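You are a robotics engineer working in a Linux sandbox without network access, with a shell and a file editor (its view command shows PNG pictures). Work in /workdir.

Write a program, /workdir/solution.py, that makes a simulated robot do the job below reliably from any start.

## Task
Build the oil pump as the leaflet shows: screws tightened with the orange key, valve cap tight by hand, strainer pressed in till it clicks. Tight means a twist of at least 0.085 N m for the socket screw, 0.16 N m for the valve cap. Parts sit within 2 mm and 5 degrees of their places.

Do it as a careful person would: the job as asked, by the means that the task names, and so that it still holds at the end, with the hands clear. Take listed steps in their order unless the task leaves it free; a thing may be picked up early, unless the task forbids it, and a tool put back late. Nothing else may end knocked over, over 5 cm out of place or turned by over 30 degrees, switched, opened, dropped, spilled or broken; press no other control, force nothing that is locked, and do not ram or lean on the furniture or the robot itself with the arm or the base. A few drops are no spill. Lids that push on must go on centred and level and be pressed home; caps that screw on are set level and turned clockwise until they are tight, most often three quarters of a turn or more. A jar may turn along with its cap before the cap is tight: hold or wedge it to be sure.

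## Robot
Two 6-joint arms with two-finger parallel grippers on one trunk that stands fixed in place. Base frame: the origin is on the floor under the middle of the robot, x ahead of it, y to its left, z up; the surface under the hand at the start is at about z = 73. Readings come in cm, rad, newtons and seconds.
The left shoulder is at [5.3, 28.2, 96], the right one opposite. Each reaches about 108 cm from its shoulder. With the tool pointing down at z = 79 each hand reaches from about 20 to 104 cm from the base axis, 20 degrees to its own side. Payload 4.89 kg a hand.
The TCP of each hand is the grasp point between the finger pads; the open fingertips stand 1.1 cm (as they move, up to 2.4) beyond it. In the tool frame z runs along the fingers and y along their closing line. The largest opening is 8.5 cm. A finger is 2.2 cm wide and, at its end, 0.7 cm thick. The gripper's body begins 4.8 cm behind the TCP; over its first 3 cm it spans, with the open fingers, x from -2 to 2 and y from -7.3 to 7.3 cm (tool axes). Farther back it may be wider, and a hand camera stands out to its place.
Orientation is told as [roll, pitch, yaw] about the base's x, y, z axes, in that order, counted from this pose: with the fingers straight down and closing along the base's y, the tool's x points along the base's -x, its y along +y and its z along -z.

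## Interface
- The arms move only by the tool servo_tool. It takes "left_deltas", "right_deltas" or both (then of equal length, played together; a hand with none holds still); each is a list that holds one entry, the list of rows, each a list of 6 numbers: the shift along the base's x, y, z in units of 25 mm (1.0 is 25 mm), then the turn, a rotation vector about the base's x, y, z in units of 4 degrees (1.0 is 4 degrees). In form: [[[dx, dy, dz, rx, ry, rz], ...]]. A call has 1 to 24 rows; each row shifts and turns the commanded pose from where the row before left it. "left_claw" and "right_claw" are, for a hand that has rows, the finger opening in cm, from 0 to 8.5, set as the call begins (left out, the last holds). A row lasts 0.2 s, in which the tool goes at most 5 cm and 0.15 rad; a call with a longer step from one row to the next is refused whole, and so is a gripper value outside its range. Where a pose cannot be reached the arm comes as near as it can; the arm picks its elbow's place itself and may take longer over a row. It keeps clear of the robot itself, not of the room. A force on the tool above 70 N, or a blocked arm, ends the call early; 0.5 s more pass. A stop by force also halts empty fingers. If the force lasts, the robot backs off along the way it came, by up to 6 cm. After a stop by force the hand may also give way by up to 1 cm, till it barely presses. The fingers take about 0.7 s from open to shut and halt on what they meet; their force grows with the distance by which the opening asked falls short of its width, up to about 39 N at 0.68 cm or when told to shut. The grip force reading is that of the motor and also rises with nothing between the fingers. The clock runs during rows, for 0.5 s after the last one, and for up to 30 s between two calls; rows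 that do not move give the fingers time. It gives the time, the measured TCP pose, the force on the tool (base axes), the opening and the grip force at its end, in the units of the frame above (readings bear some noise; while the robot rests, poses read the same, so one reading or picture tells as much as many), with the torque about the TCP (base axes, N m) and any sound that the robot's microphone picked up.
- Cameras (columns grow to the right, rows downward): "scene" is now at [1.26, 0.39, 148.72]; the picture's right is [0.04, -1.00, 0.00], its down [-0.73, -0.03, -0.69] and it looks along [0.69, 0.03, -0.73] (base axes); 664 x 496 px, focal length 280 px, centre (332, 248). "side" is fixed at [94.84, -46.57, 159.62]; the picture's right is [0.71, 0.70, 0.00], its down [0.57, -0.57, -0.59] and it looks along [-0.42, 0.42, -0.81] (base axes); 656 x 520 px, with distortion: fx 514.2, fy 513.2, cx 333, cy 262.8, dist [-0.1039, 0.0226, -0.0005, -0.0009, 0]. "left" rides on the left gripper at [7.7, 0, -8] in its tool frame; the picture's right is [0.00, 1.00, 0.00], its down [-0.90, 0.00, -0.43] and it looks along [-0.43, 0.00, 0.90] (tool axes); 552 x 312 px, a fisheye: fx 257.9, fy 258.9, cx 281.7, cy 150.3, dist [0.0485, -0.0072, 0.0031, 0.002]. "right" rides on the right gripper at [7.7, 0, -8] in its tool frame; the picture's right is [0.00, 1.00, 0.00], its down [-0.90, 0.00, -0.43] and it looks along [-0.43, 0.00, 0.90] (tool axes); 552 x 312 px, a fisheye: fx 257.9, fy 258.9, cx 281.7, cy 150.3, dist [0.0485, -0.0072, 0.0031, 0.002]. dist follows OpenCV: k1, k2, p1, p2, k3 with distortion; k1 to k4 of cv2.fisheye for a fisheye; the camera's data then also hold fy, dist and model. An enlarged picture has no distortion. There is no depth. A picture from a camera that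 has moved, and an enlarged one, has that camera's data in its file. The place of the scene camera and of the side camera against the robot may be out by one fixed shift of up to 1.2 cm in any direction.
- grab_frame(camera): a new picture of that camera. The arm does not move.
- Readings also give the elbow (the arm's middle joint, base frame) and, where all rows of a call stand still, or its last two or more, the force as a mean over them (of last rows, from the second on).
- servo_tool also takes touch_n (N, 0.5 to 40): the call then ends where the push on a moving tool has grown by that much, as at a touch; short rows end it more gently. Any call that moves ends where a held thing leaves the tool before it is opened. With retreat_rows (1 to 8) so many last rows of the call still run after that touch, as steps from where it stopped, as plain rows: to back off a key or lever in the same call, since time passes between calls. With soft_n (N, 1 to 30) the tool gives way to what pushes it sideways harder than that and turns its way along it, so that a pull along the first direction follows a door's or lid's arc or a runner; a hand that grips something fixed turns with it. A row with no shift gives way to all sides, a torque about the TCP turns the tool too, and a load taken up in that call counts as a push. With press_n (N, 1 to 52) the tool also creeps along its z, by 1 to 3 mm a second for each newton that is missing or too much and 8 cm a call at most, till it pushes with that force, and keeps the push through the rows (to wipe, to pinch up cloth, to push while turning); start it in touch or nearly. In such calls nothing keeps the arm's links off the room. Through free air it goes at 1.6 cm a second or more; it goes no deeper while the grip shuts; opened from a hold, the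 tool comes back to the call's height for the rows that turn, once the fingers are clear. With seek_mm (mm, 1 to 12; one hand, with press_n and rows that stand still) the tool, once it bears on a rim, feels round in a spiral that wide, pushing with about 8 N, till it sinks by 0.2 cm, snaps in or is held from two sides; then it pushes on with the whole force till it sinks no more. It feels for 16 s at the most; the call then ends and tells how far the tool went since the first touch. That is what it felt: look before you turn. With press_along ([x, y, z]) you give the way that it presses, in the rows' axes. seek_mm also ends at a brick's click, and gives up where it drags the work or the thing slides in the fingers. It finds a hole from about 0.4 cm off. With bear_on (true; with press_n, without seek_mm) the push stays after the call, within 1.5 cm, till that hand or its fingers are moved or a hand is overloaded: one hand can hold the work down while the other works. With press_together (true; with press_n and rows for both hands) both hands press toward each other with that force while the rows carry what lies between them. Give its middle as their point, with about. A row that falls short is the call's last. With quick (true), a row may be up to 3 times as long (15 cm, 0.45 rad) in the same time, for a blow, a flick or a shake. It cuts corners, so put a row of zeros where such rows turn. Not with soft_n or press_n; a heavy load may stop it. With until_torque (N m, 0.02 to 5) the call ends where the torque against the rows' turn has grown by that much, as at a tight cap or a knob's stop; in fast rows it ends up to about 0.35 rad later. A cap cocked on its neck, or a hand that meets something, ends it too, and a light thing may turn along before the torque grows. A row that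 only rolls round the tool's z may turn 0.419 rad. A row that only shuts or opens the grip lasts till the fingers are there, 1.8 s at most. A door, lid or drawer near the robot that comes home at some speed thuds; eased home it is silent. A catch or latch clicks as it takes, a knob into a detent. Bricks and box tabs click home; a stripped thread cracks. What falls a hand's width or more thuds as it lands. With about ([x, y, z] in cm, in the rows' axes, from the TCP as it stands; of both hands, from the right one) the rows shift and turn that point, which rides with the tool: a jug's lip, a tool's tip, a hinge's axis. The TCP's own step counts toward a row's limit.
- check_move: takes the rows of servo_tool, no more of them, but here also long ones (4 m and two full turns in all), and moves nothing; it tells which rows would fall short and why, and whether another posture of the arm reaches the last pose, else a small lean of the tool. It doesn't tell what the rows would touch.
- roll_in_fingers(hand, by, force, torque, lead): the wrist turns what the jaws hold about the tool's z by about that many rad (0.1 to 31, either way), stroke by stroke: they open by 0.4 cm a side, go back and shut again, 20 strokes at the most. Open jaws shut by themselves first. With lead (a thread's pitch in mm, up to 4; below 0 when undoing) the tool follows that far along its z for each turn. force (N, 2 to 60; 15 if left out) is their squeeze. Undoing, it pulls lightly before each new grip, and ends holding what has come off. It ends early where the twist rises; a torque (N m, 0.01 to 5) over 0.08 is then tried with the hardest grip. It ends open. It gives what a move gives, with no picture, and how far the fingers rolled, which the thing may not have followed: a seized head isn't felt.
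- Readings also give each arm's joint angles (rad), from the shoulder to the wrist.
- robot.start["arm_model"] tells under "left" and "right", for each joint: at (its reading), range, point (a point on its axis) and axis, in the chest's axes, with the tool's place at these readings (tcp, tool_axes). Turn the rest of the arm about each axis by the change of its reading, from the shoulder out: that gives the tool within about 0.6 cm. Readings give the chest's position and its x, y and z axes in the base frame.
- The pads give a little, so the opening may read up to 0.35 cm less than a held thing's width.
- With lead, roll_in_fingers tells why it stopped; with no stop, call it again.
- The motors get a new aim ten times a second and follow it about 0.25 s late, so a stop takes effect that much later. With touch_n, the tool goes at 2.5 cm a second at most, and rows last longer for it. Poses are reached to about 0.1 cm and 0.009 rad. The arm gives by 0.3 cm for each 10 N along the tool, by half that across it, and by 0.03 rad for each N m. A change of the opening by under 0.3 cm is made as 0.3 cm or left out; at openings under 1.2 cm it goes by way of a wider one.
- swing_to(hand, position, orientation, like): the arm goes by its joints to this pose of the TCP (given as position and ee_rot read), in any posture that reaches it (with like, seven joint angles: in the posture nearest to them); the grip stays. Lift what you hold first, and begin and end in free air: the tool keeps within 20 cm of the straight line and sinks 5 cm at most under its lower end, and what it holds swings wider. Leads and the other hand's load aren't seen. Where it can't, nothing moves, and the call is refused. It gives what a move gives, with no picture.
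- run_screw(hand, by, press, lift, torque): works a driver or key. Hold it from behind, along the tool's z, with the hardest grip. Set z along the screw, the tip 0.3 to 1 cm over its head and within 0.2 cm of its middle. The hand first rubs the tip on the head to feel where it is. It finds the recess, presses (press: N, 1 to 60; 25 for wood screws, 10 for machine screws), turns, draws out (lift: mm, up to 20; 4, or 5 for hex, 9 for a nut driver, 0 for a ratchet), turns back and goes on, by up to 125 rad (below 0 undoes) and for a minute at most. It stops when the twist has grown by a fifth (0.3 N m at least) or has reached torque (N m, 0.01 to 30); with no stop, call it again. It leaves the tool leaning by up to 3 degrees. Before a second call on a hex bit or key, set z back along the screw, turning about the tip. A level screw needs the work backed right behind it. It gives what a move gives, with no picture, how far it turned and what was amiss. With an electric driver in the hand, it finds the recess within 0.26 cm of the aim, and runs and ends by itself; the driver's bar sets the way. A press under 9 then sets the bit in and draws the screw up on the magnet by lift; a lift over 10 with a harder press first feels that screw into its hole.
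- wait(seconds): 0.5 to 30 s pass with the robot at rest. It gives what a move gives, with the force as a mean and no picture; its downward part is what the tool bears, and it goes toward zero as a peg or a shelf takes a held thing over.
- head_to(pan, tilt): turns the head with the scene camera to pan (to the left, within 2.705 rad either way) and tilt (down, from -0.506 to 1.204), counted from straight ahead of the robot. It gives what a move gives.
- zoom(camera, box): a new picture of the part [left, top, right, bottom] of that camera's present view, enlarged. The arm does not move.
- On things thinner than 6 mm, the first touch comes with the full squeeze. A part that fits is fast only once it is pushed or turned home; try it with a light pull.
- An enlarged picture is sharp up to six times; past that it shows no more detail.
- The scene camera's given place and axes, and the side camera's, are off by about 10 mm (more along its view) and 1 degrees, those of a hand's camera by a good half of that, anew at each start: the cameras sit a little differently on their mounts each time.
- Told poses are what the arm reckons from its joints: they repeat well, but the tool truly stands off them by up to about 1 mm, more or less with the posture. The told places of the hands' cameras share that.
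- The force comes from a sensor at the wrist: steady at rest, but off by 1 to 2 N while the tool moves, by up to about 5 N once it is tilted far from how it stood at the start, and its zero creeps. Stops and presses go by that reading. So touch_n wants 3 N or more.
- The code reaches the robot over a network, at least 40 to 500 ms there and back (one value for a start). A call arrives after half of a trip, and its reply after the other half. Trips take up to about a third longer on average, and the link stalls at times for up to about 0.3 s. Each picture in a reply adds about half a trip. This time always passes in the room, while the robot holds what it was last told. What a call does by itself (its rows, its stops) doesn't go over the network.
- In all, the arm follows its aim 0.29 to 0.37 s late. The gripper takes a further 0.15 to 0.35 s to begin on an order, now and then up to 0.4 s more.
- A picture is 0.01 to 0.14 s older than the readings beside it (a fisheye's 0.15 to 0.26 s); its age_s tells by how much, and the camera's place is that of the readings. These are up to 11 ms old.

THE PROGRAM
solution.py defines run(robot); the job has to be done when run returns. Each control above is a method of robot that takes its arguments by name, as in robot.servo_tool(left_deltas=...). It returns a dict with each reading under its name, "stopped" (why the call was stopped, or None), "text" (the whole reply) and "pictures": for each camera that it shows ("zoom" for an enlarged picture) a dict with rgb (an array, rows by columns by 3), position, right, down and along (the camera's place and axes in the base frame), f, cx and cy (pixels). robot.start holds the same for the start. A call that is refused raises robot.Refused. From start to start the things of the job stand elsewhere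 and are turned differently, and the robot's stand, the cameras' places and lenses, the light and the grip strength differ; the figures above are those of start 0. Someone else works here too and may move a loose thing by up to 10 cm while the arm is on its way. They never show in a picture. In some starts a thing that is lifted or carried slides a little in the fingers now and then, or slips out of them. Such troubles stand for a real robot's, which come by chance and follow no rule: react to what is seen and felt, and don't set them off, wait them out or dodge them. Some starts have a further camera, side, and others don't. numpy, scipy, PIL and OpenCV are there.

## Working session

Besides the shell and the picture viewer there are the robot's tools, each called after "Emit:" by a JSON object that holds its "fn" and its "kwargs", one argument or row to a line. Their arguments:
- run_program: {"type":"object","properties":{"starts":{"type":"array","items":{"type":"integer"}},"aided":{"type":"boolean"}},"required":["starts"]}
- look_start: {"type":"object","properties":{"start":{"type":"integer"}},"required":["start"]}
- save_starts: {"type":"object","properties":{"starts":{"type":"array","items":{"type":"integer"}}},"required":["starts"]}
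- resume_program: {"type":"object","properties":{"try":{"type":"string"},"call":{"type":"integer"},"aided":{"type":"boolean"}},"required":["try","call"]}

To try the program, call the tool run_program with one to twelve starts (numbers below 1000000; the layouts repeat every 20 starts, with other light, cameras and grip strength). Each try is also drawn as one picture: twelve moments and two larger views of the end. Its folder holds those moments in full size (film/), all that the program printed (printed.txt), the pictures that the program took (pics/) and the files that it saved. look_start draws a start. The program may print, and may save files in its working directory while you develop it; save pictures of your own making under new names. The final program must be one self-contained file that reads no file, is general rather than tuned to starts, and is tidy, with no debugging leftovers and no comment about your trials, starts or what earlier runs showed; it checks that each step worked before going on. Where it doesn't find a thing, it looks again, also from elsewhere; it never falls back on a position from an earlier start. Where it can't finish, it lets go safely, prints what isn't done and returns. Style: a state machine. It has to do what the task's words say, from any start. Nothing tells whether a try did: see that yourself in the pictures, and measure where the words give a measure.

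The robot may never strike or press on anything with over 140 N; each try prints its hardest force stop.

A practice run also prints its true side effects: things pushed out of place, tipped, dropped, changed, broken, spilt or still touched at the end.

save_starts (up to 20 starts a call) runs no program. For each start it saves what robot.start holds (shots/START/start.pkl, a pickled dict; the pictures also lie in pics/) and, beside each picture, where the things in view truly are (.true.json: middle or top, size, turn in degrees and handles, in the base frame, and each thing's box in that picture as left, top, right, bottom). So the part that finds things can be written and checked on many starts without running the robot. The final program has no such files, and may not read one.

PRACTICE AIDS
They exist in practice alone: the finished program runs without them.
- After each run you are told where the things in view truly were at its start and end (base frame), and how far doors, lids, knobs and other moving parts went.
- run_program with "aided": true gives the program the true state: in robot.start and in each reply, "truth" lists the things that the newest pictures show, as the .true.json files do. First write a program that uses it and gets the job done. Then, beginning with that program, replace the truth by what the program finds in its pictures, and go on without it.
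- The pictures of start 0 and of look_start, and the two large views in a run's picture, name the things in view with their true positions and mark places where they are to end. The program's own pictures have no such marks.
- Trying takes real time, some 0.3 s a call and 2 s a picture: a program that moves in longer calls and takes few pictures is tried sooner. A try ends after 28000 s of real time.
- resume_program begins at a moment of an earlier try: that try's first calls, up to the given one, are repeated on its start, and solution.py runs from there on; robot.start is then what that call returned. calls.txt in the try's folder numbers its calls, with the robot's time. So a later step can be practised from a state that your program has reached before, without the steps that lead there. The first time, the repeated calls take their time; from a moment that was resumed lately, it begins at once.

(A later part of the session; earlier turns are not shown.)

```bash
cd /workdir; ls; wc src/*; cat mk.sh; ls dev | head -100
```

```text
__pycache__
dev
mk.sh
mont.py
pics
runs
shots
solution.py
src
src_old
src_v13
start0
tab.py
v
   327   1561  12160 src/a_geometry.py
    64    466   3523 src/b_things.py
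   199   1353  10720 src/c_vision.py
   219   1219  10630 src/d_arm.py
   208   1427  11417 src/e_search.py
   373   2534  20402 src/f_bench.py
   152   1125   8209 src/g_grips.py
   169   1004   8822 src/h_finder.py
   189   1302  10845 src/i_hands.py
   217   1225  10070 src/j_fitter.py
   285   1140  12230 src/k_job.py
  2402  14356 119028 total
#!/bin/bash
cd /workdir; cat src/*.py > solution.py; for f in "$@"; do cat dev/$f.py >> solution.py; done; python3 -m py_compile solution.py; rm -rf runs/*/pics
L.sh
agg.py
cal.pkl
col.pkl
core.py
e1.py
e2.py
e3.py
e3lib.py
e4.py
ed.py
fitdim.py
he.json
ld.py
lib0.py
m1.py
m2.py
mock.py
mt.py
o1.txt
o2.txt
ortho.py
own.pkl
p1.py
p2.py
poses.pkl
rv.py
t1.py
t10.py
t11.py
t12.py
t13.py
t2.py
t20.py
t21.py
t22.py
t3.py
t30.py
t31.py
t32.py
t33.py
t34.py
t35.py
t36.py
t37.py
t38.py
t4.py
t40.py
t41.py
t42.py
t43.py
t44.py
t45.py
t46.py
t47.py
t5.py
t6.py
t7.py
t8.py
t9.py
t_cal.py
t_show.py
tail_log.py
world0.pkl
world1.pkl
world12.pkl
world13.pkl
world16.pkl
world17.pkl
world2.pkl
world3.pkl
world4.pkl
world6.pkl
world7.pkl
world9.pkl
```

```bash
cd /workdir; cat src/a_geometry.py src/b_things.py src/c_vision.py
```

```text
"""Builds the oil pump of the leaflet with two arms and their hand cameras.

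Lengths are in cm, angles in rad, forces in N. A pose is a 4 x 4 matrix in the
base frame. Each part's own z axis points the way that is up in the finished
pump, and its origin lies in the middle of its lower end.
"""
import collections
import contextlib
import copy
import enum
import functools
import itertools

import cv2
import numpy as np
from numpy.lib.stride_tricks import sliding_window_view
from scipy import ndimage
from scipy.spatial.transform import Rotation

X, Y, Z = np.eye(3)


class Setback(Exception):
    """Something did not work out; the message says how."""


class NotFound(Setback):
    """A part is nowhere on the table."""


class NoWay(Setback):
    """An arm cannot get to where it should."""


class PumpMoved(Setback):
    """The pump has to be found anew."""


# ------------------------------------------------------------------ geometry

def unit(v):
    v = np.asarray(v, float)
    return v / np.maximum(np.linalg.norm(v, axis=-1, keepdims=True), 1e-12)


def rot(vector):
    return Rotation.from_rotvec(vector).as_matrix()


def rotvec(matrix):
    return Rotation.from_matrix(matrix).as_rotvec()


def pose(axes=None, origin=(0, 0, 0)):
    T = np.eye(4)
    if axes is not None:
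        T[:3, :3] = axes
    T[:3, 3] = origin
    return T


def shift(x=0.0, y=0.0, z=0.0):
    return pose(origin=(x, y, z))


def inv(T):
    return pose(T[:3, :3].T, -T[:3, :3].T @ T[:3, 3])


def apply(T, points):
    return np.asarray(points, float) @ T[:3, :3].T + T[:3, 3]


def moved(T, by):
    return shift(*by) @ T


def turned(T, vector, about):
    """The pose T after a turn by the rotation vector about a point."""
    R = rot(vector)
    return pose(R, about - R @ about) @ T


def frame(z, x=X):
    """Axes with this z, and an x as near as can be to the given one."""
    z = unit(z)
    y = np.cross(z, x)
    y = unit(y if np.linalg.norm(y) > 1e-6 else np.cross(z, np.roll(x, 1)))
    return np.column_stack([np.cross(y, z), y, z])


def bearing(azimuth, tilt=np.pi / 2):
    """The direction that leans from the vertical by tilt, toward the azimuth."""
    return np.array([np.cos(azimuth) * np.sin(tilt), np.sin(azimuth) * np.sin(tilt), np.cos(tilt)])


def angle(a, b):
    return float(np.arccos(np.clip(unit(a) @ unit(b), -1, 1)))


def turn_between(a, b):
    """The angle by which two poses are turned against each other."""
    return float(np.arccos(np.clip((np.sum(a[:3, :3] * b[:3, :3]) - 1) / 2, -1, 1)))


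def halfway(a, b):
    step = inv(a) @ b
    return a @ pose(rot(rotvec(step[:3, :3]) / 2), step[:3, 3] / 2)


def heading(T):
    return float(np.arctan2(T[1, 0], T[0, 0]))


def spread(low, high, step):
    """The middles of equal pieces, at most step long, between low and high."""
    count = max(1, int(np.ceil((high - low) / step - 1e-9)))
    return low + (high - low) * (np.arange(count) + 0.5) / count


def grid(*axes):
    return np.stack(np.meshgrid(*axes, indexing='ij'), -1)


def arc(x, y, z, radius, step, first=0.0, last=2 * np.pi):
    """Points and tangents along a level circle."""
    a = spread(first, last, min(step / radius, 0.4))
    points = np.column_stack([x + radius * np.cos(a), y + radius * np.sin(a), np.full(len(a), z)])
    return points, np.column_stack([-np.sin(a), np.cos(a), 0 * a])


def segment(start, end, step):
    """Points and tangents along a straight edge."""
    start, way = np.asarray(start, float), np.subtract(end, start)
    length = np.linalg.norm(way)
    points = start + spread(0, length, step)[:, None] * way / length
    return points, np.tile(way / length, (len(points), 1))


def joined(pieces):
    return tuple(np.concatenate(column) for column in zip(*pieces))


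class Post:
    """An upright cylinder with bevelled ends."""

    def __init__(self, radius, z0, z1, stuff=None, bevel=(0.0, 0.0), at=(0.0, 0.0), edged=True):
        self.radius, self.z0, self.z1, self.stuff = radius, z0, z1, stuff
        self.bevel, self.at, self.edged = bevel, np.array(at, float), edged
        self.low = np.array([at[0] - radius, at[1] - radius, z0])
        self.high = np.array([at[0] + radius, at[1] + radius, z1])

    def distance(self, p):
        side = np.hypot(p[..., 0] - self.at[0], p[..., 1] - self.at[1]) - self.radius
        below, above = self.z0 - p[..., 2], p[..., 2] - self.z1
        end = np.maximum(below, above)
        d = np.where((side > 0) & (end > 0), np.hypot(side, end), np.maximum(side, end))
        if any(self.bevel):
            cut = np.maximum(below + self.bevel[0], above + self.bevel[1]) + side
            d = np.maximum(d, cut * 0.7071)
        return d

    def edges(self, step):
        rims = {(self.z0, self.radius - self.bevel[0]), (self.z0 + self.bevel[0], self.radius),
                (self.z1, self.radius - self.bevel[1]), (self.z1 - self.bevel[1], self.radius)}
        return [arc(*self.at, z, r, step) for z, r in sorted(rims)]

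    def flanks(self, eye, step):
        """The two lines along which the eye grazes the cylinder."""
        way = eye[:2] - self.at
        far = np.linalg.norm(way)
        if far < 1.05 * self.radius or far < 0.12 * abs(eye[2] - self.z1):
            return []
        lines = []
        for sign in (-1, 1):
            a = np.arctan2(way[1], way[0]) + sign * np.arccos(self.radius / far)
            x, y = self.at + self.radius * np.array([np.cos(a), np.sin(a)])
            lines.append(segment((x, y, self.z0 + self.bevel[0]), (x, y, self.z1 - self.bevel[1]), step))
        return lines

    def surface(self, step):
        inner = self.radius - max(self.bevel)
        low, high = self.z0 + self.bevel[0], self.z1 - self.bevel[1]
        rings = [(z, self.radius) for z in np.linspace(low, high, int((high - low) / step) + 2)]
        rings += [(z, r) for z in (self.z0, self.z1) for r in spread(0, inner, step)]
        return np.concatenate([arc(*self.at, z, r, step)[0] for z, r in rings])


class Block:
    """A box along the axes; its upright edges may be rounded."""

    def __init__(self, xs, ys, zs, stuff=None, corner=0.0, edged=True):
        self.low, self.high = np.array([xs, ys, zs], float).T
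        self.stuff, self.corner, self.edged = stuff, corner, edged

    def distance(self, p):
        q = np.abs(p - (self.low + self.high) / 2) - (self.high - self.low) / 2
        a, b, end = q[..., 0] + self.corner, q[..., 1] + self.corner, q[..., 2]
        side = np.where((a > 0) & (b > 0), np.hypot(a, b), np.maximum(a, b)) - self.corner
        return np.where((side > 0) & (end > 0), np.hypot(side, end), np.maximum(side, end))

    def edges(self, step):
        (x0, y0, z0), (x1, y1, z1), c = self.low, self.high, self.corner
        lines = [segment((x0 + c, y, z), (x1 - c, y, z), step) for y in (y0, y1) for z in (z0, z1)]
        lines += [segment((x, y0 + c, z), (x, y1 - c, z), step) for x in (x0, x1) for z in (z0, z1)]
        if not c:
            lines += [segment((x, y, z0), (x, y, z1), step) for x in (x0, x1) for y in (y0, y1)]
        return lines

    def flanks(self, eye, step):
        return []

    def surface(self, step):
        counts = np.ceil((self.high - self.low) / step).astype(int) + 1
        points = grid(*map(np.linspace, self.low, self.high, counts)).reshape(-1, 3)
        return points[((points == self.low) | (points == self.high)).any(1)]


class Bar(Block):
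    """A box with all its edges rounded."""

    def distance(self, p):
        q = np.abs(p - (self.low + self.high) / 2) - (self.high - self.low) / 2 + self.corner
        return np.linalg.norm(np.maximum(q, 0), axis=-1) + np.minimum(q.max(-1), 0) - self.corner

    def edges(self, step):
        return []

    def flanks(self, eye, step):
        core = Block(*zip(self.low + self.corner, self.high - self.corner))
        points, tangents = joined(core.edges(step))
        across = self.corner * unit(np.cross(tangents, points - eye))
        lines = [(points + across, tangents), (points - across, tangents)]
        return [(p[self.distance(p) > -1e-3], t[self.distance(p) > -1e-3]) for p, t in lines]


class Shape:
    """A rigid thing made of posts and blocks; marks are further edges on it, such as holes."""

    def __init__(self, solids, marks=(), step=0.2):
        self.solids, self.step = solids, step
        self.round = all(isinstance(s, Post) and not s.at.any() for s in solids)
        self.low = np.min([s.low for s in solids], 0)
        self.high = np.max([s.high for s in solids], 0)
        self.middle = (self.low + self.high) / 2
        self.reach = float(np.linalg.norm(self.high - self.low) / 2)
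        self.marks = list(marks)
        self._edges, self._surface, self._looks = None, {}, {}

    def distance(self, points):
        return np.minimum.reduce([s.distance(points) for s in self.solids])

    def surface(self, step):
        """Points on the outside."""
        if step not in self._surface:
            points = np.concatenate([s.surface(step) for s in self.solids])
            self._surface[step] = points[self.distance(points) > -1e-3]
        return self._surface[step]

    def hides(self, points, eye, margin=-0.012):
        """Which points lie behind this shape, seen from the eye."""
        way = unit(eye - points)
        with np.errstate(divide='ignore', invalid='ignore'):
            a, b = (self.low - 0.3 - points) / way, (self.high + 0.3 - points) / way
        enter = np.maximum(np.nanmax(np.minimum(a, b), 1), 0.03)
        leave = np.minimum(np.nanmin(np.maximum(a, b), 1), np.linalg.norm(eye - points, axis=1) - 2.5)
        hidden, crossing = np.zeros(len(points), bool), leave > enter
        if crossing.any():
            t = enter[crossing, None] + (leave - enter)[crossing, None] * np.linspace(0, 1, 26) ** 1.6
            samples = points[crossing, None] + t[..., None] * way[crossing, None]
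            hidden[crossing] = self.distance(samples).min(1) < margin
        return hidden

    def outline(self, eye):
        """Points and tangents of the edges that the eye sees."""
        edged = [s for s in self.solids if s.edged]
        if self._edges is None:
            self._edges = joined([e for s in edged for e in s.edges(self.step)] + self.marks)
        points, tangents = joined([self._edges] + [f for s in edged for f in s.flanks(eye, self.step)])
        seen = ~self.hides(points, eye)
        return points[seen], tangents[seen]

    def look(self, way):
        """How the shape looks from a direction: its outline, and by stuff the points on it and around it."""
        key = tuple(np.round(unit(way) * 9).astype(int))
        if key not in self._looks:
            axes, line = frame(key), np.linspace(-1, 1, 33) * self.reach
            rays = self.middle + grid(1.2 * line, 1.2 * line, -line).reshape(-1, len(line), 3) @ axes.T
            gaps = np.array([s.distance(rays) for s in self.solids])
            gap = gaps.min(0)
            first = np.arange(len(rays)), np.maximum(gap, 0).argmin(1)
            stuff = np.array([s.stuff for s in self.solids])[gaps.argmin(0)[first]]
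            nearest = gap.min(1) / self.reach
            on, around = nearest < -0.03, (nearest > 0.07) & (nearest < 0.18)
            patches = {name: (rays[first][on & (stuff == name)], rays[first][around & (stuff == name)])
                       for name in set(stuff[on])}
            self._looks[key] = self.outline(self.middle + 25 * axes[:, 2]), patches
        return self._looks[key]


class Body:
    """A shape at a pose."""

    def __init__(self, shape, T):
        self.shape, self.T = shape, T

    @property
    def middle(self):
        return apply(self.T, self.shape.middle)

    @property
    def axis(self):
        return self.T[:3, 2]

    @property
    def bottom(self):
        return float(apply(self.T, self.shape.surface(0.2))[:, 2].min())

    def at(self, T):
        return Body(self.shape, T)

    def distance(self, points):
        return self.shape.distance(apply(inv(self.T), points))

    def hides(self, points, eye, margin):
        back = inv(self.T)
        return self.shape.hides(apply(back, points), apply(back, eye), margin)


# -------------------------------------------------------------------- things

FACE = 4.6
COVER_THICKNESS = 0.8
GEAR_SEATS = (-1.5, 0.0), (1.5, 0.0)
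PIN_HOLES = (-3.6, 1.9), (3.6, 1.9)
SCREW_HOLES = (-3.8, -1.9), (3.8, -1.9), (0.0, 2.2)
VALVE, INLET = (-6.4, 0.0), (6.6, 0.0)
PLATE_TOP = 1.4
BOARD_TOP = 0.9

PUMP = Shape(
    [Block((-9, 9), (-5.5, 5.5), (0, PLATE_TOP), 'blue'),
     Block((-4.6, 4.6), (-2.8, 2.8), (1.4, FACE), 'steel', corner=1.0),
     Block((-1.2, 1.2), (-5.0, 5.0), (1.4, 2.3), 'steel', edged=False),
     Block((-6, 6), (-0.8, 0.8), (1.4, 3.6), 'steel', edged=False),
     Post(1.4, 1.4, 5.15, 'steel', at=VALVE), Post(1.0, 5.15, 6.0, 'steel', at=VALVE, edged=False),
     Post(1.4, 1.4, 5.6, 'steel', at=INLET)],
    [arc(*at, FACE, 0.405, 0.13) for at in PIN_HOLES] + [arc(*at, FACE, 0.3, 0.1) for at in SCREW_HOLES]
    + [arc(x, y, FACE, 1.785, 0.3, np.arctan2(0, x) - 1.9, np.arctan2(0, x) + 1.9) for x, y in GEAR_SEATS]
    + [arc(*VALVE, 6.0, 0.615, 0.2), arc(*INLET, 5.6, 0.81, 0.2)], step=0.4)

COVER = Shape(
    [Block((-4.6, 4.6), (-2.8, 2.8), (0, COVER_THICKNESS), 'green', corner=1.0)]
    + [Post(1.05, COVER_THICKNESS, 1.3, 'green', at=at) for at in GEAR_SEATS],
    [arc(*at, z, 0.42, 0.13) for at in PIN_HOLES for z in (0, COVER_THICKNESS)]
    + [arc(*at, z, 0.33, 0.1) for at in SCREW_HOLES for z in (0, COVER_THICKNESS)]
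    + [arc(*at, z, 0.63, 0.2) for at in GEAR_SEATS for z in (0, 1.3)], step=0.3)


def gear_shape(height, stuff):
    return Shape([Post(0.6, 0, 1.0, 'steel', (0.12, 0)), Post(0.6, 2.6, height, 'steel', (0, 0.12)),
                  Post(1.14, 1.0, 2.6, stuff, edged=False), Post(1.7, 1.12, 2.48, stuff, edged=False)],
                 [arc(0, 0, z, 1.14, 0.15) for z in (1.0, 2.6)], step=0.13)


LONG_GEAR = gear_shape(6.4, 'steel')
SHORT_GEAR = gear_shape(4.2, 'black')
PIN = Shape([Post(0.395, 0, 2.4, 'brass', (0.11, 0.11))], step=0.1)
SCREW = Shape([Post(0.29, 0, 1.3, 'black', (0.08, 0)), Post(0.5, 1.3, 1.9, 'black', (0, 0.04))], step=0.07)
PLUNGER = Shape([Post(0.6, 0, 1.4, 'steel', (0.1, 0.1)), Post(0.3, 1.4, 4.4, 'steel', (0, 0.06))], step=0.13)
SPRING = Shape([Post(0.53, 0, 3.2, 'red')], step=0.11)
CAP = Shape([Post(1.5, 0, 2.6, 'brass', (0, 0.15))], [arc(0, 0, 0, 0.95, 0.2)], step=0.2)
STRAINER = Shape([Post(0.7, 0, 1.2, 'steel', (0.12, 0)), Post(1.0, 1.2, 2.6, 'black'),
                  Post(2.1, 2.6, 3.8, 'black', (0.2, 0)), Post(2.1, 3.5, 4.0, 'black', (0, 0.2), edged=False),
                  Post(1.8, 3.7, 4.005, 'steel', edged=False)], step=0.18)
KEY = Shape([Post(0.27, 0, 8.6, 'steel'), Bar((-3.6, 3.6), (-0.8, 0.8), (8.6, 10.2), 'orange', corner=0.4)], step=0.2)
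KEY_POST = Shape([Post(1.0, BOARD_TOP, 4.9, 'wood')], [arc(0, 0, 4.9, 0.375, 0.1)], step=0.2)
KEY_POST_ON_BOARD = shift(7.0, 4.0)


def board_shape(rings, others=()):
    return Shape([Block((-12.5, 12.5), (-12, 12), (0, BOARD_TOP), 'wood'), *others]
                 + [Post(radius, BOARD_TOP, top, 'wood', at=at) for at, radius, top in rings], step=0.5)


GEAR_BOARD = board_shape([((-7, 3), 1.4, 1.9), ((8.5, 2), 1.3, 1.9), ((-4.5, -6.5), 1.25, 1.7),
                          ((1, -6.5), 1.3, 1.7), ((8.5, -6.5), 1.3, 1.9)])
COVER_BOARD = board_shape([((x, -7), 1.08, 1.7) for x in (-9, -4)] + [((x, -7), 0.92, 1.7) for x in (1, 5.5, 10)],
                          [Block((x - 0.4, x + 0.4), (2.3, 6.7), (BOARD_TOP, 1.7), 'wood') for x in (-8, -3)])
LEAFLET_LEAN = np.radians(30)
LEAFLET = Shape([Block((0, 0.6), (-21, 21), (0, 30), 'paper')], step=1.0)


# -------------------------------------------------------------------- vision

# Each stuff's log(red / green) and log(blue / green), counted from the mat's, and how widely these scatter.
HUES = {'mat': (0, 0, 0.04, 0.04), 'wood': (0.34, -0.23, 0.06, 0.08), 'shade': (0.46, -0.42, 0.07, 0.09),
        'blue': (-0.06, 0.25, 0.06, 0.07), 'steel': (0.14, 0.06, 0.055, 0.1), 'brass': (0.45, -0.95, 0.16, 0.25),
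        'green': (-0.4, -0.22, 0.12, 0.1), 'red': (1.1, -0.08, 0.3, 0.13), 'orange': (0.9, -0.78, 0.1, 0.2),
        'yellow': (0.27, -1.25, 0.05, 0.25)}


class View:
    """A picture with the pose and lens of its camera; hand is the gripper that may block it."""

    def __init__(self, rgb, T, f, centre, white, fisheye=None, hand=None):
        self.rgb, self.T, self.f, self.centre = rgb, T, f, np.asarray(centre, float)
        self.white, self.fisheye, self.hand = white, fisheye, hand
        self._tones, self._stuffs = None, None

    @property
    def eye(self):
        return self.T[:3, 3]

    @property
    def tones(self):
        """The picture, smoothed, with the shadows lifted."""
        if self._tones is None:
            self._tones = cv2.GaussianBlur(np.sqrt((self.rgb + np.float32(4)) / np.float32(259)), (0, 0), 0.9)
        return self._tones

    def likeness(self, stuff):
        """For each pixel, how likely it shows this stuff."""
        if self._stuffs is None:
            logs = np.log((cv2.GaussianBlur(self.rgb.astype(np.float32), (0, 0), 0.9) + 3) / np.float32(self.white))
            red, green, blue = cv2.split(logs)
            odds = {name: (1 + (((red - green - u) / du) ** 2 + ((blue - green - v) / dv) ** 2) / 6) ** -4 / (du * dv) ** 0.5
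                    for name, (u, v, du, dv) in HUES.items()}
            total = sum(odds.values())
            share = {name: value / total for name, value in odds.items()}
            share['wood'] += share.pop('shade')
            around = ndimage.percentile_filter(cv2.resize(green, (32, 32), interpolation=cv2.INTER_AREA), 60, 13)
            lighter = green - cv2.resize(around, green.shape[::-1])
            dark, bright = np.clip((-lighter - 0.35) / 0.4, 0, 1), np.clip((lighter - 0.25) / 0.3, 0, 1)
            share['black'] = dark * (share['steel'] + share['blue'] + 0.4 * (share['mat'] + share['wood']))
            share['paper'] = share['steel'] * (green > -0.1)
            share['steel'] *= 1 - 0.6 * dark - 0.6 * bright
            share['grey'] = np.minimum(share['steel'] + share['black'], 1)
            self._stuffs = {name: (255 * value).astype(np.uint8) for name, value in share.items()}
        return self._stuffs[stuff] / np.float32(255)

    def silhouette(self, bodies):
        """A mask of the pixels that the bodies cover."""
        mask = np.zeros(self.rgb.shape[:2], np.uint8)
        for body in bodies:
            for solid in body.shape.solids:
                points = apply(body.T, solid.surface(0.3 * np.linalg.norm(solid.high - solid.low)))
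                points = points[apply(inv(self.T), points)[:, 2] > 1]
                if len(points) > 2:
                    corners = np.clip(self.project(points), -4000, 4000).round().astype(np.int32)
                    cv2.fillConvexPoly(mask, cv2.convexHull(corners), 1)
        return mask

    def corrected(self, error):
        """The same picture, with its camera moved by error in the camera's own frame."""
        view = copy.copy(self)
        view.T = self.T @ error
        return view

    def relative_to(self, T):
        """The same picture, with its camera told in the frame T."""
        hand = self.hand and self.hand.at(inv(T) @ self.hand.T)
        return View(self.rgb, inv(T) @ self.T, self.f, self.centre, self.white, self.fisheye, hand)

    def project(self, points):
        c = apply(inv(self.T), points)
        if self.fisheye is None:
            flat = c[..., :2] / np.maximum(c[..., 2:], 1e-3)
        else:
            off = np.maximum(np.hypot(c[..., 0], c[..., 1]), 1e-9)
            a = np.arctan2(off, c[..., 2])
            flat = c[..., :2] * (a * np.polyval([*self.fisheye[::-1], 1], a * a) / off)[..., None]
        return flat * self.f + self.centre - 0.5

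    def within(self, pixels, border=2):
        height, width = self.rgb.shape[:2]
        return ((pixels >= border) & (pixels < (width - 1 - border, height - 1 - border))).all(-1)

    def shows(self, points, blockers=()):
        """Which points lie in the picture with nothing in front of them."""
        seen = self.within(self.project(points))
        for body in [*blockers, *filter(None, [self.hand])]:
            if seen.any():
                seen[seen] = ~body.hides(points[seen], self.eye, 0.03)
        return seen

    def sample(self, image, pixels):
        pixels = np.clip(pixels, -9, 9999).astype(np.float32)
        return cv2.remap(image, pixels[..., 0], pixels[..., 1], cv2.INTER_LINEAR, borderMode=cv2.BORDER_REPLICATE)

    def outline(self, body, blockers=()):
        """The body's visible edge points and tangents, in its own frame."""
        points, tangents = body.shape.outline(apply(inv(body.T), self.eye))
        seen = self.shows(apply(body.T, points), blockers)
        return points[seen], tangents[seen]

    def edge_offsets(self, points, tangents, reach):
        """For edge points of a model: how far (cm) the nearest edge of the picture lies across each.

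        Returns the offsets, a weight for each, and the directions in space that they are measured along.
        """
        rays = points - self.eye
        across = unit(np.cross(tangents, rays))
        pixels = self.project(points)
        along = unit(self.project(points + 0.01 * tangents) - pixels)
        normal = along[:, ::-1] * (1, -1)
        scale = ((self.project(points + 0.01 * across) - pixels) * normal).sum(1) / 0.01
        span = int(np.clip(reach * np.median(np.abs(scale)), 2.5, 60)) + 3
        steps = np.arange(-span, span + 1)
        line = pixels[:, None] + normal[:, None] * steps[:, None]
        before, on, after = (self.sample(self.tones, line + k * along[:, None]) for k in (-1.5, 0, 1.5))
        mean = (before + on + after) / 3
        slope = np.linalg.norm(mean[:, 2:] - mean[:, :-2], axis=2) / 2
        sideways = np.linalg.norm(after - before, axis=2)[:, 2:-2] / 3
        left, mid, right = slope[:, :-2], slope[:, 1:-1], slope[:, 2:]
        quality = (mid >= left) * (mid > right) * (sideways < 0.7 * mid) * mid ** 2 / (mid ** 2 + 0.011 ** 2)
        best = (quality * (1 + 8 * mid) * np.exp(-(steps[2:-2] / (span - 2)) ** 2 * 1.5)).argmax(1)
        left, mid, right, quality = (a[np.arange(len(best)), best] for a in (left, mid, right, quality))
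        found = steps[2:-2][best] + np.clip(0.5 * (left - right) / np.minimum(left - 2 * mid + right, -1e-9), -0.5, 0.5)
        usable = self.within(pixels) & (np.abs(scale) > 1e-3)
        return found / np.where(usable, scale, 1), quality * usable, across


def robust_step(jacobian, offsets, weights, tolerance, stiffness, pull):
    """The least-squares step that heeds only the offsets that agree, held back by a spring."""
    step = np.zeros(jacobian.shape[1])
    for width in (2.0, 1.4, 1.0):
        w = weights / (1 + ((offsets - jacobian @ step) / (width * tolerance)) ** 2) ** 2 / (3 * tolerance) ** 2
        step = np.linalg.solve((jacobian.T * w) @ jacobian + stiffness, (jacobian.T * w) @ offsets + pull)
    return step


def reaches(first, last=0.05):
    """Search widths that narrow from the first to the last."""
    return [*np.geomspace(first, last, int(np.log(max(first / last, 1)) / np.log(1.4)) + 2), last]


def fit(body, views, slack, blockers=(), give=(1, 1, 1, 0.5, 0.5, 0.5), axes=np.eye(3), about=None):
    """Moves a body till its edges lie on those of the pictures; returns it and the share of edges that agree.

    slack is how far it may be off. give tells, for shifts along and turns about the axes, how far the
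    given pose is in doubt.
    """
    about = body.shape.middle if about is None else about
    T, total, outlines = body.T, np.zeros(6), []
    stiffness = np.diag(np.asarray(give, float) ** -2)
    finest = max(0.04, 2.2 * min(np.linalg.norm(v.eye - body.middle) / v.f for v in views))
    agree = 0.0
    for index, reach in enumerate(reaches(max(slack, finest), finest)):
        if index % 3 == 0:
            outlines = [(view, *view.outline(body.at(T), blockers)) for view in views]
        centre, rows = apply(T, about), []
        for view, points, tangents in outlines:
            if len(points):
                points = apply(T, points)
                offsets, weights, across = view.edge_offsets(points, tangents @ T[:3, :3].T, reach)
                rows.append((np.hstack([across @ axes, np.cross(points - centre, across) @ axes]), offsets, weights))
        if not rows:
            return body, 0.0
        jacobian, offsets, weights = joined(rows)
        step = robust_step(jacobian, offsets, weights, 0.4 * reach, stiffness, -stiffness @ total)
        total += step
        T = moved(turned(T, axes @ step[3:], centre), axes @ step[:3])
        agree = float(np.mean(weights * np.exp(-((offsets - jacobian @ step) / (0.7 * reach)) ** 2)))
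    return body.at(T), agree


def calibrate(pump, views, slack, blockers=()):
    """Finds the pump's pose together with the error of the camera's mount; returns both and the agreement."""
    T, error, total = pump.T, np.eye(4), np.zeros(10)
    stiffness = np.diag(np.array([1, 1, 0.15, 0.1, 0.5, 0.5, 0.5, 0.015, 0.015, 0.015]) ** -2.0)
    told, views = views, [view.corrected(error) for view in views]
    outlines = [view.outline(pump, blockers) for view in views]
    for reach in reaches(slack, 0.07) + [0.07] * 2:
        rows = []
        for view, (points, tangents) in zip(views, outlines):
            if not len(points):
                return pump, np.eye(4), 0.0
            points = apply(T, points)
            offsets, weights, across = view.edge_offsets(points, tangents @ T[:3, :3].T, reach)
            rows.append((np.hstack([across, np.cross(points - T[:3, 3], across)[:, 2:], -across @ view.T[:3, :3],
                                    -np.cross(points - view.eye, across) @ view.T[:3, :3]]), offsets, weights))
        jacobian, offsets, weights = joined(rows)
        step = robust_step(jacobian, offsets, weights, 0.4 * reach, stiffness, -stiffness @ total)
        total += step
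        T = moved(turned(T, step[3] * Z, T[:3, 3]), step[:3])
        error = error @ pose(rot(step[7:]), step[4:7])
        for view, first in zip(views, told):
            view.T = first.T @ error
    return pump.at(T), error, float(np.mean(weights * np.exp(-((offsets - jacobian @ step) / 0.05) ** 2)))
```

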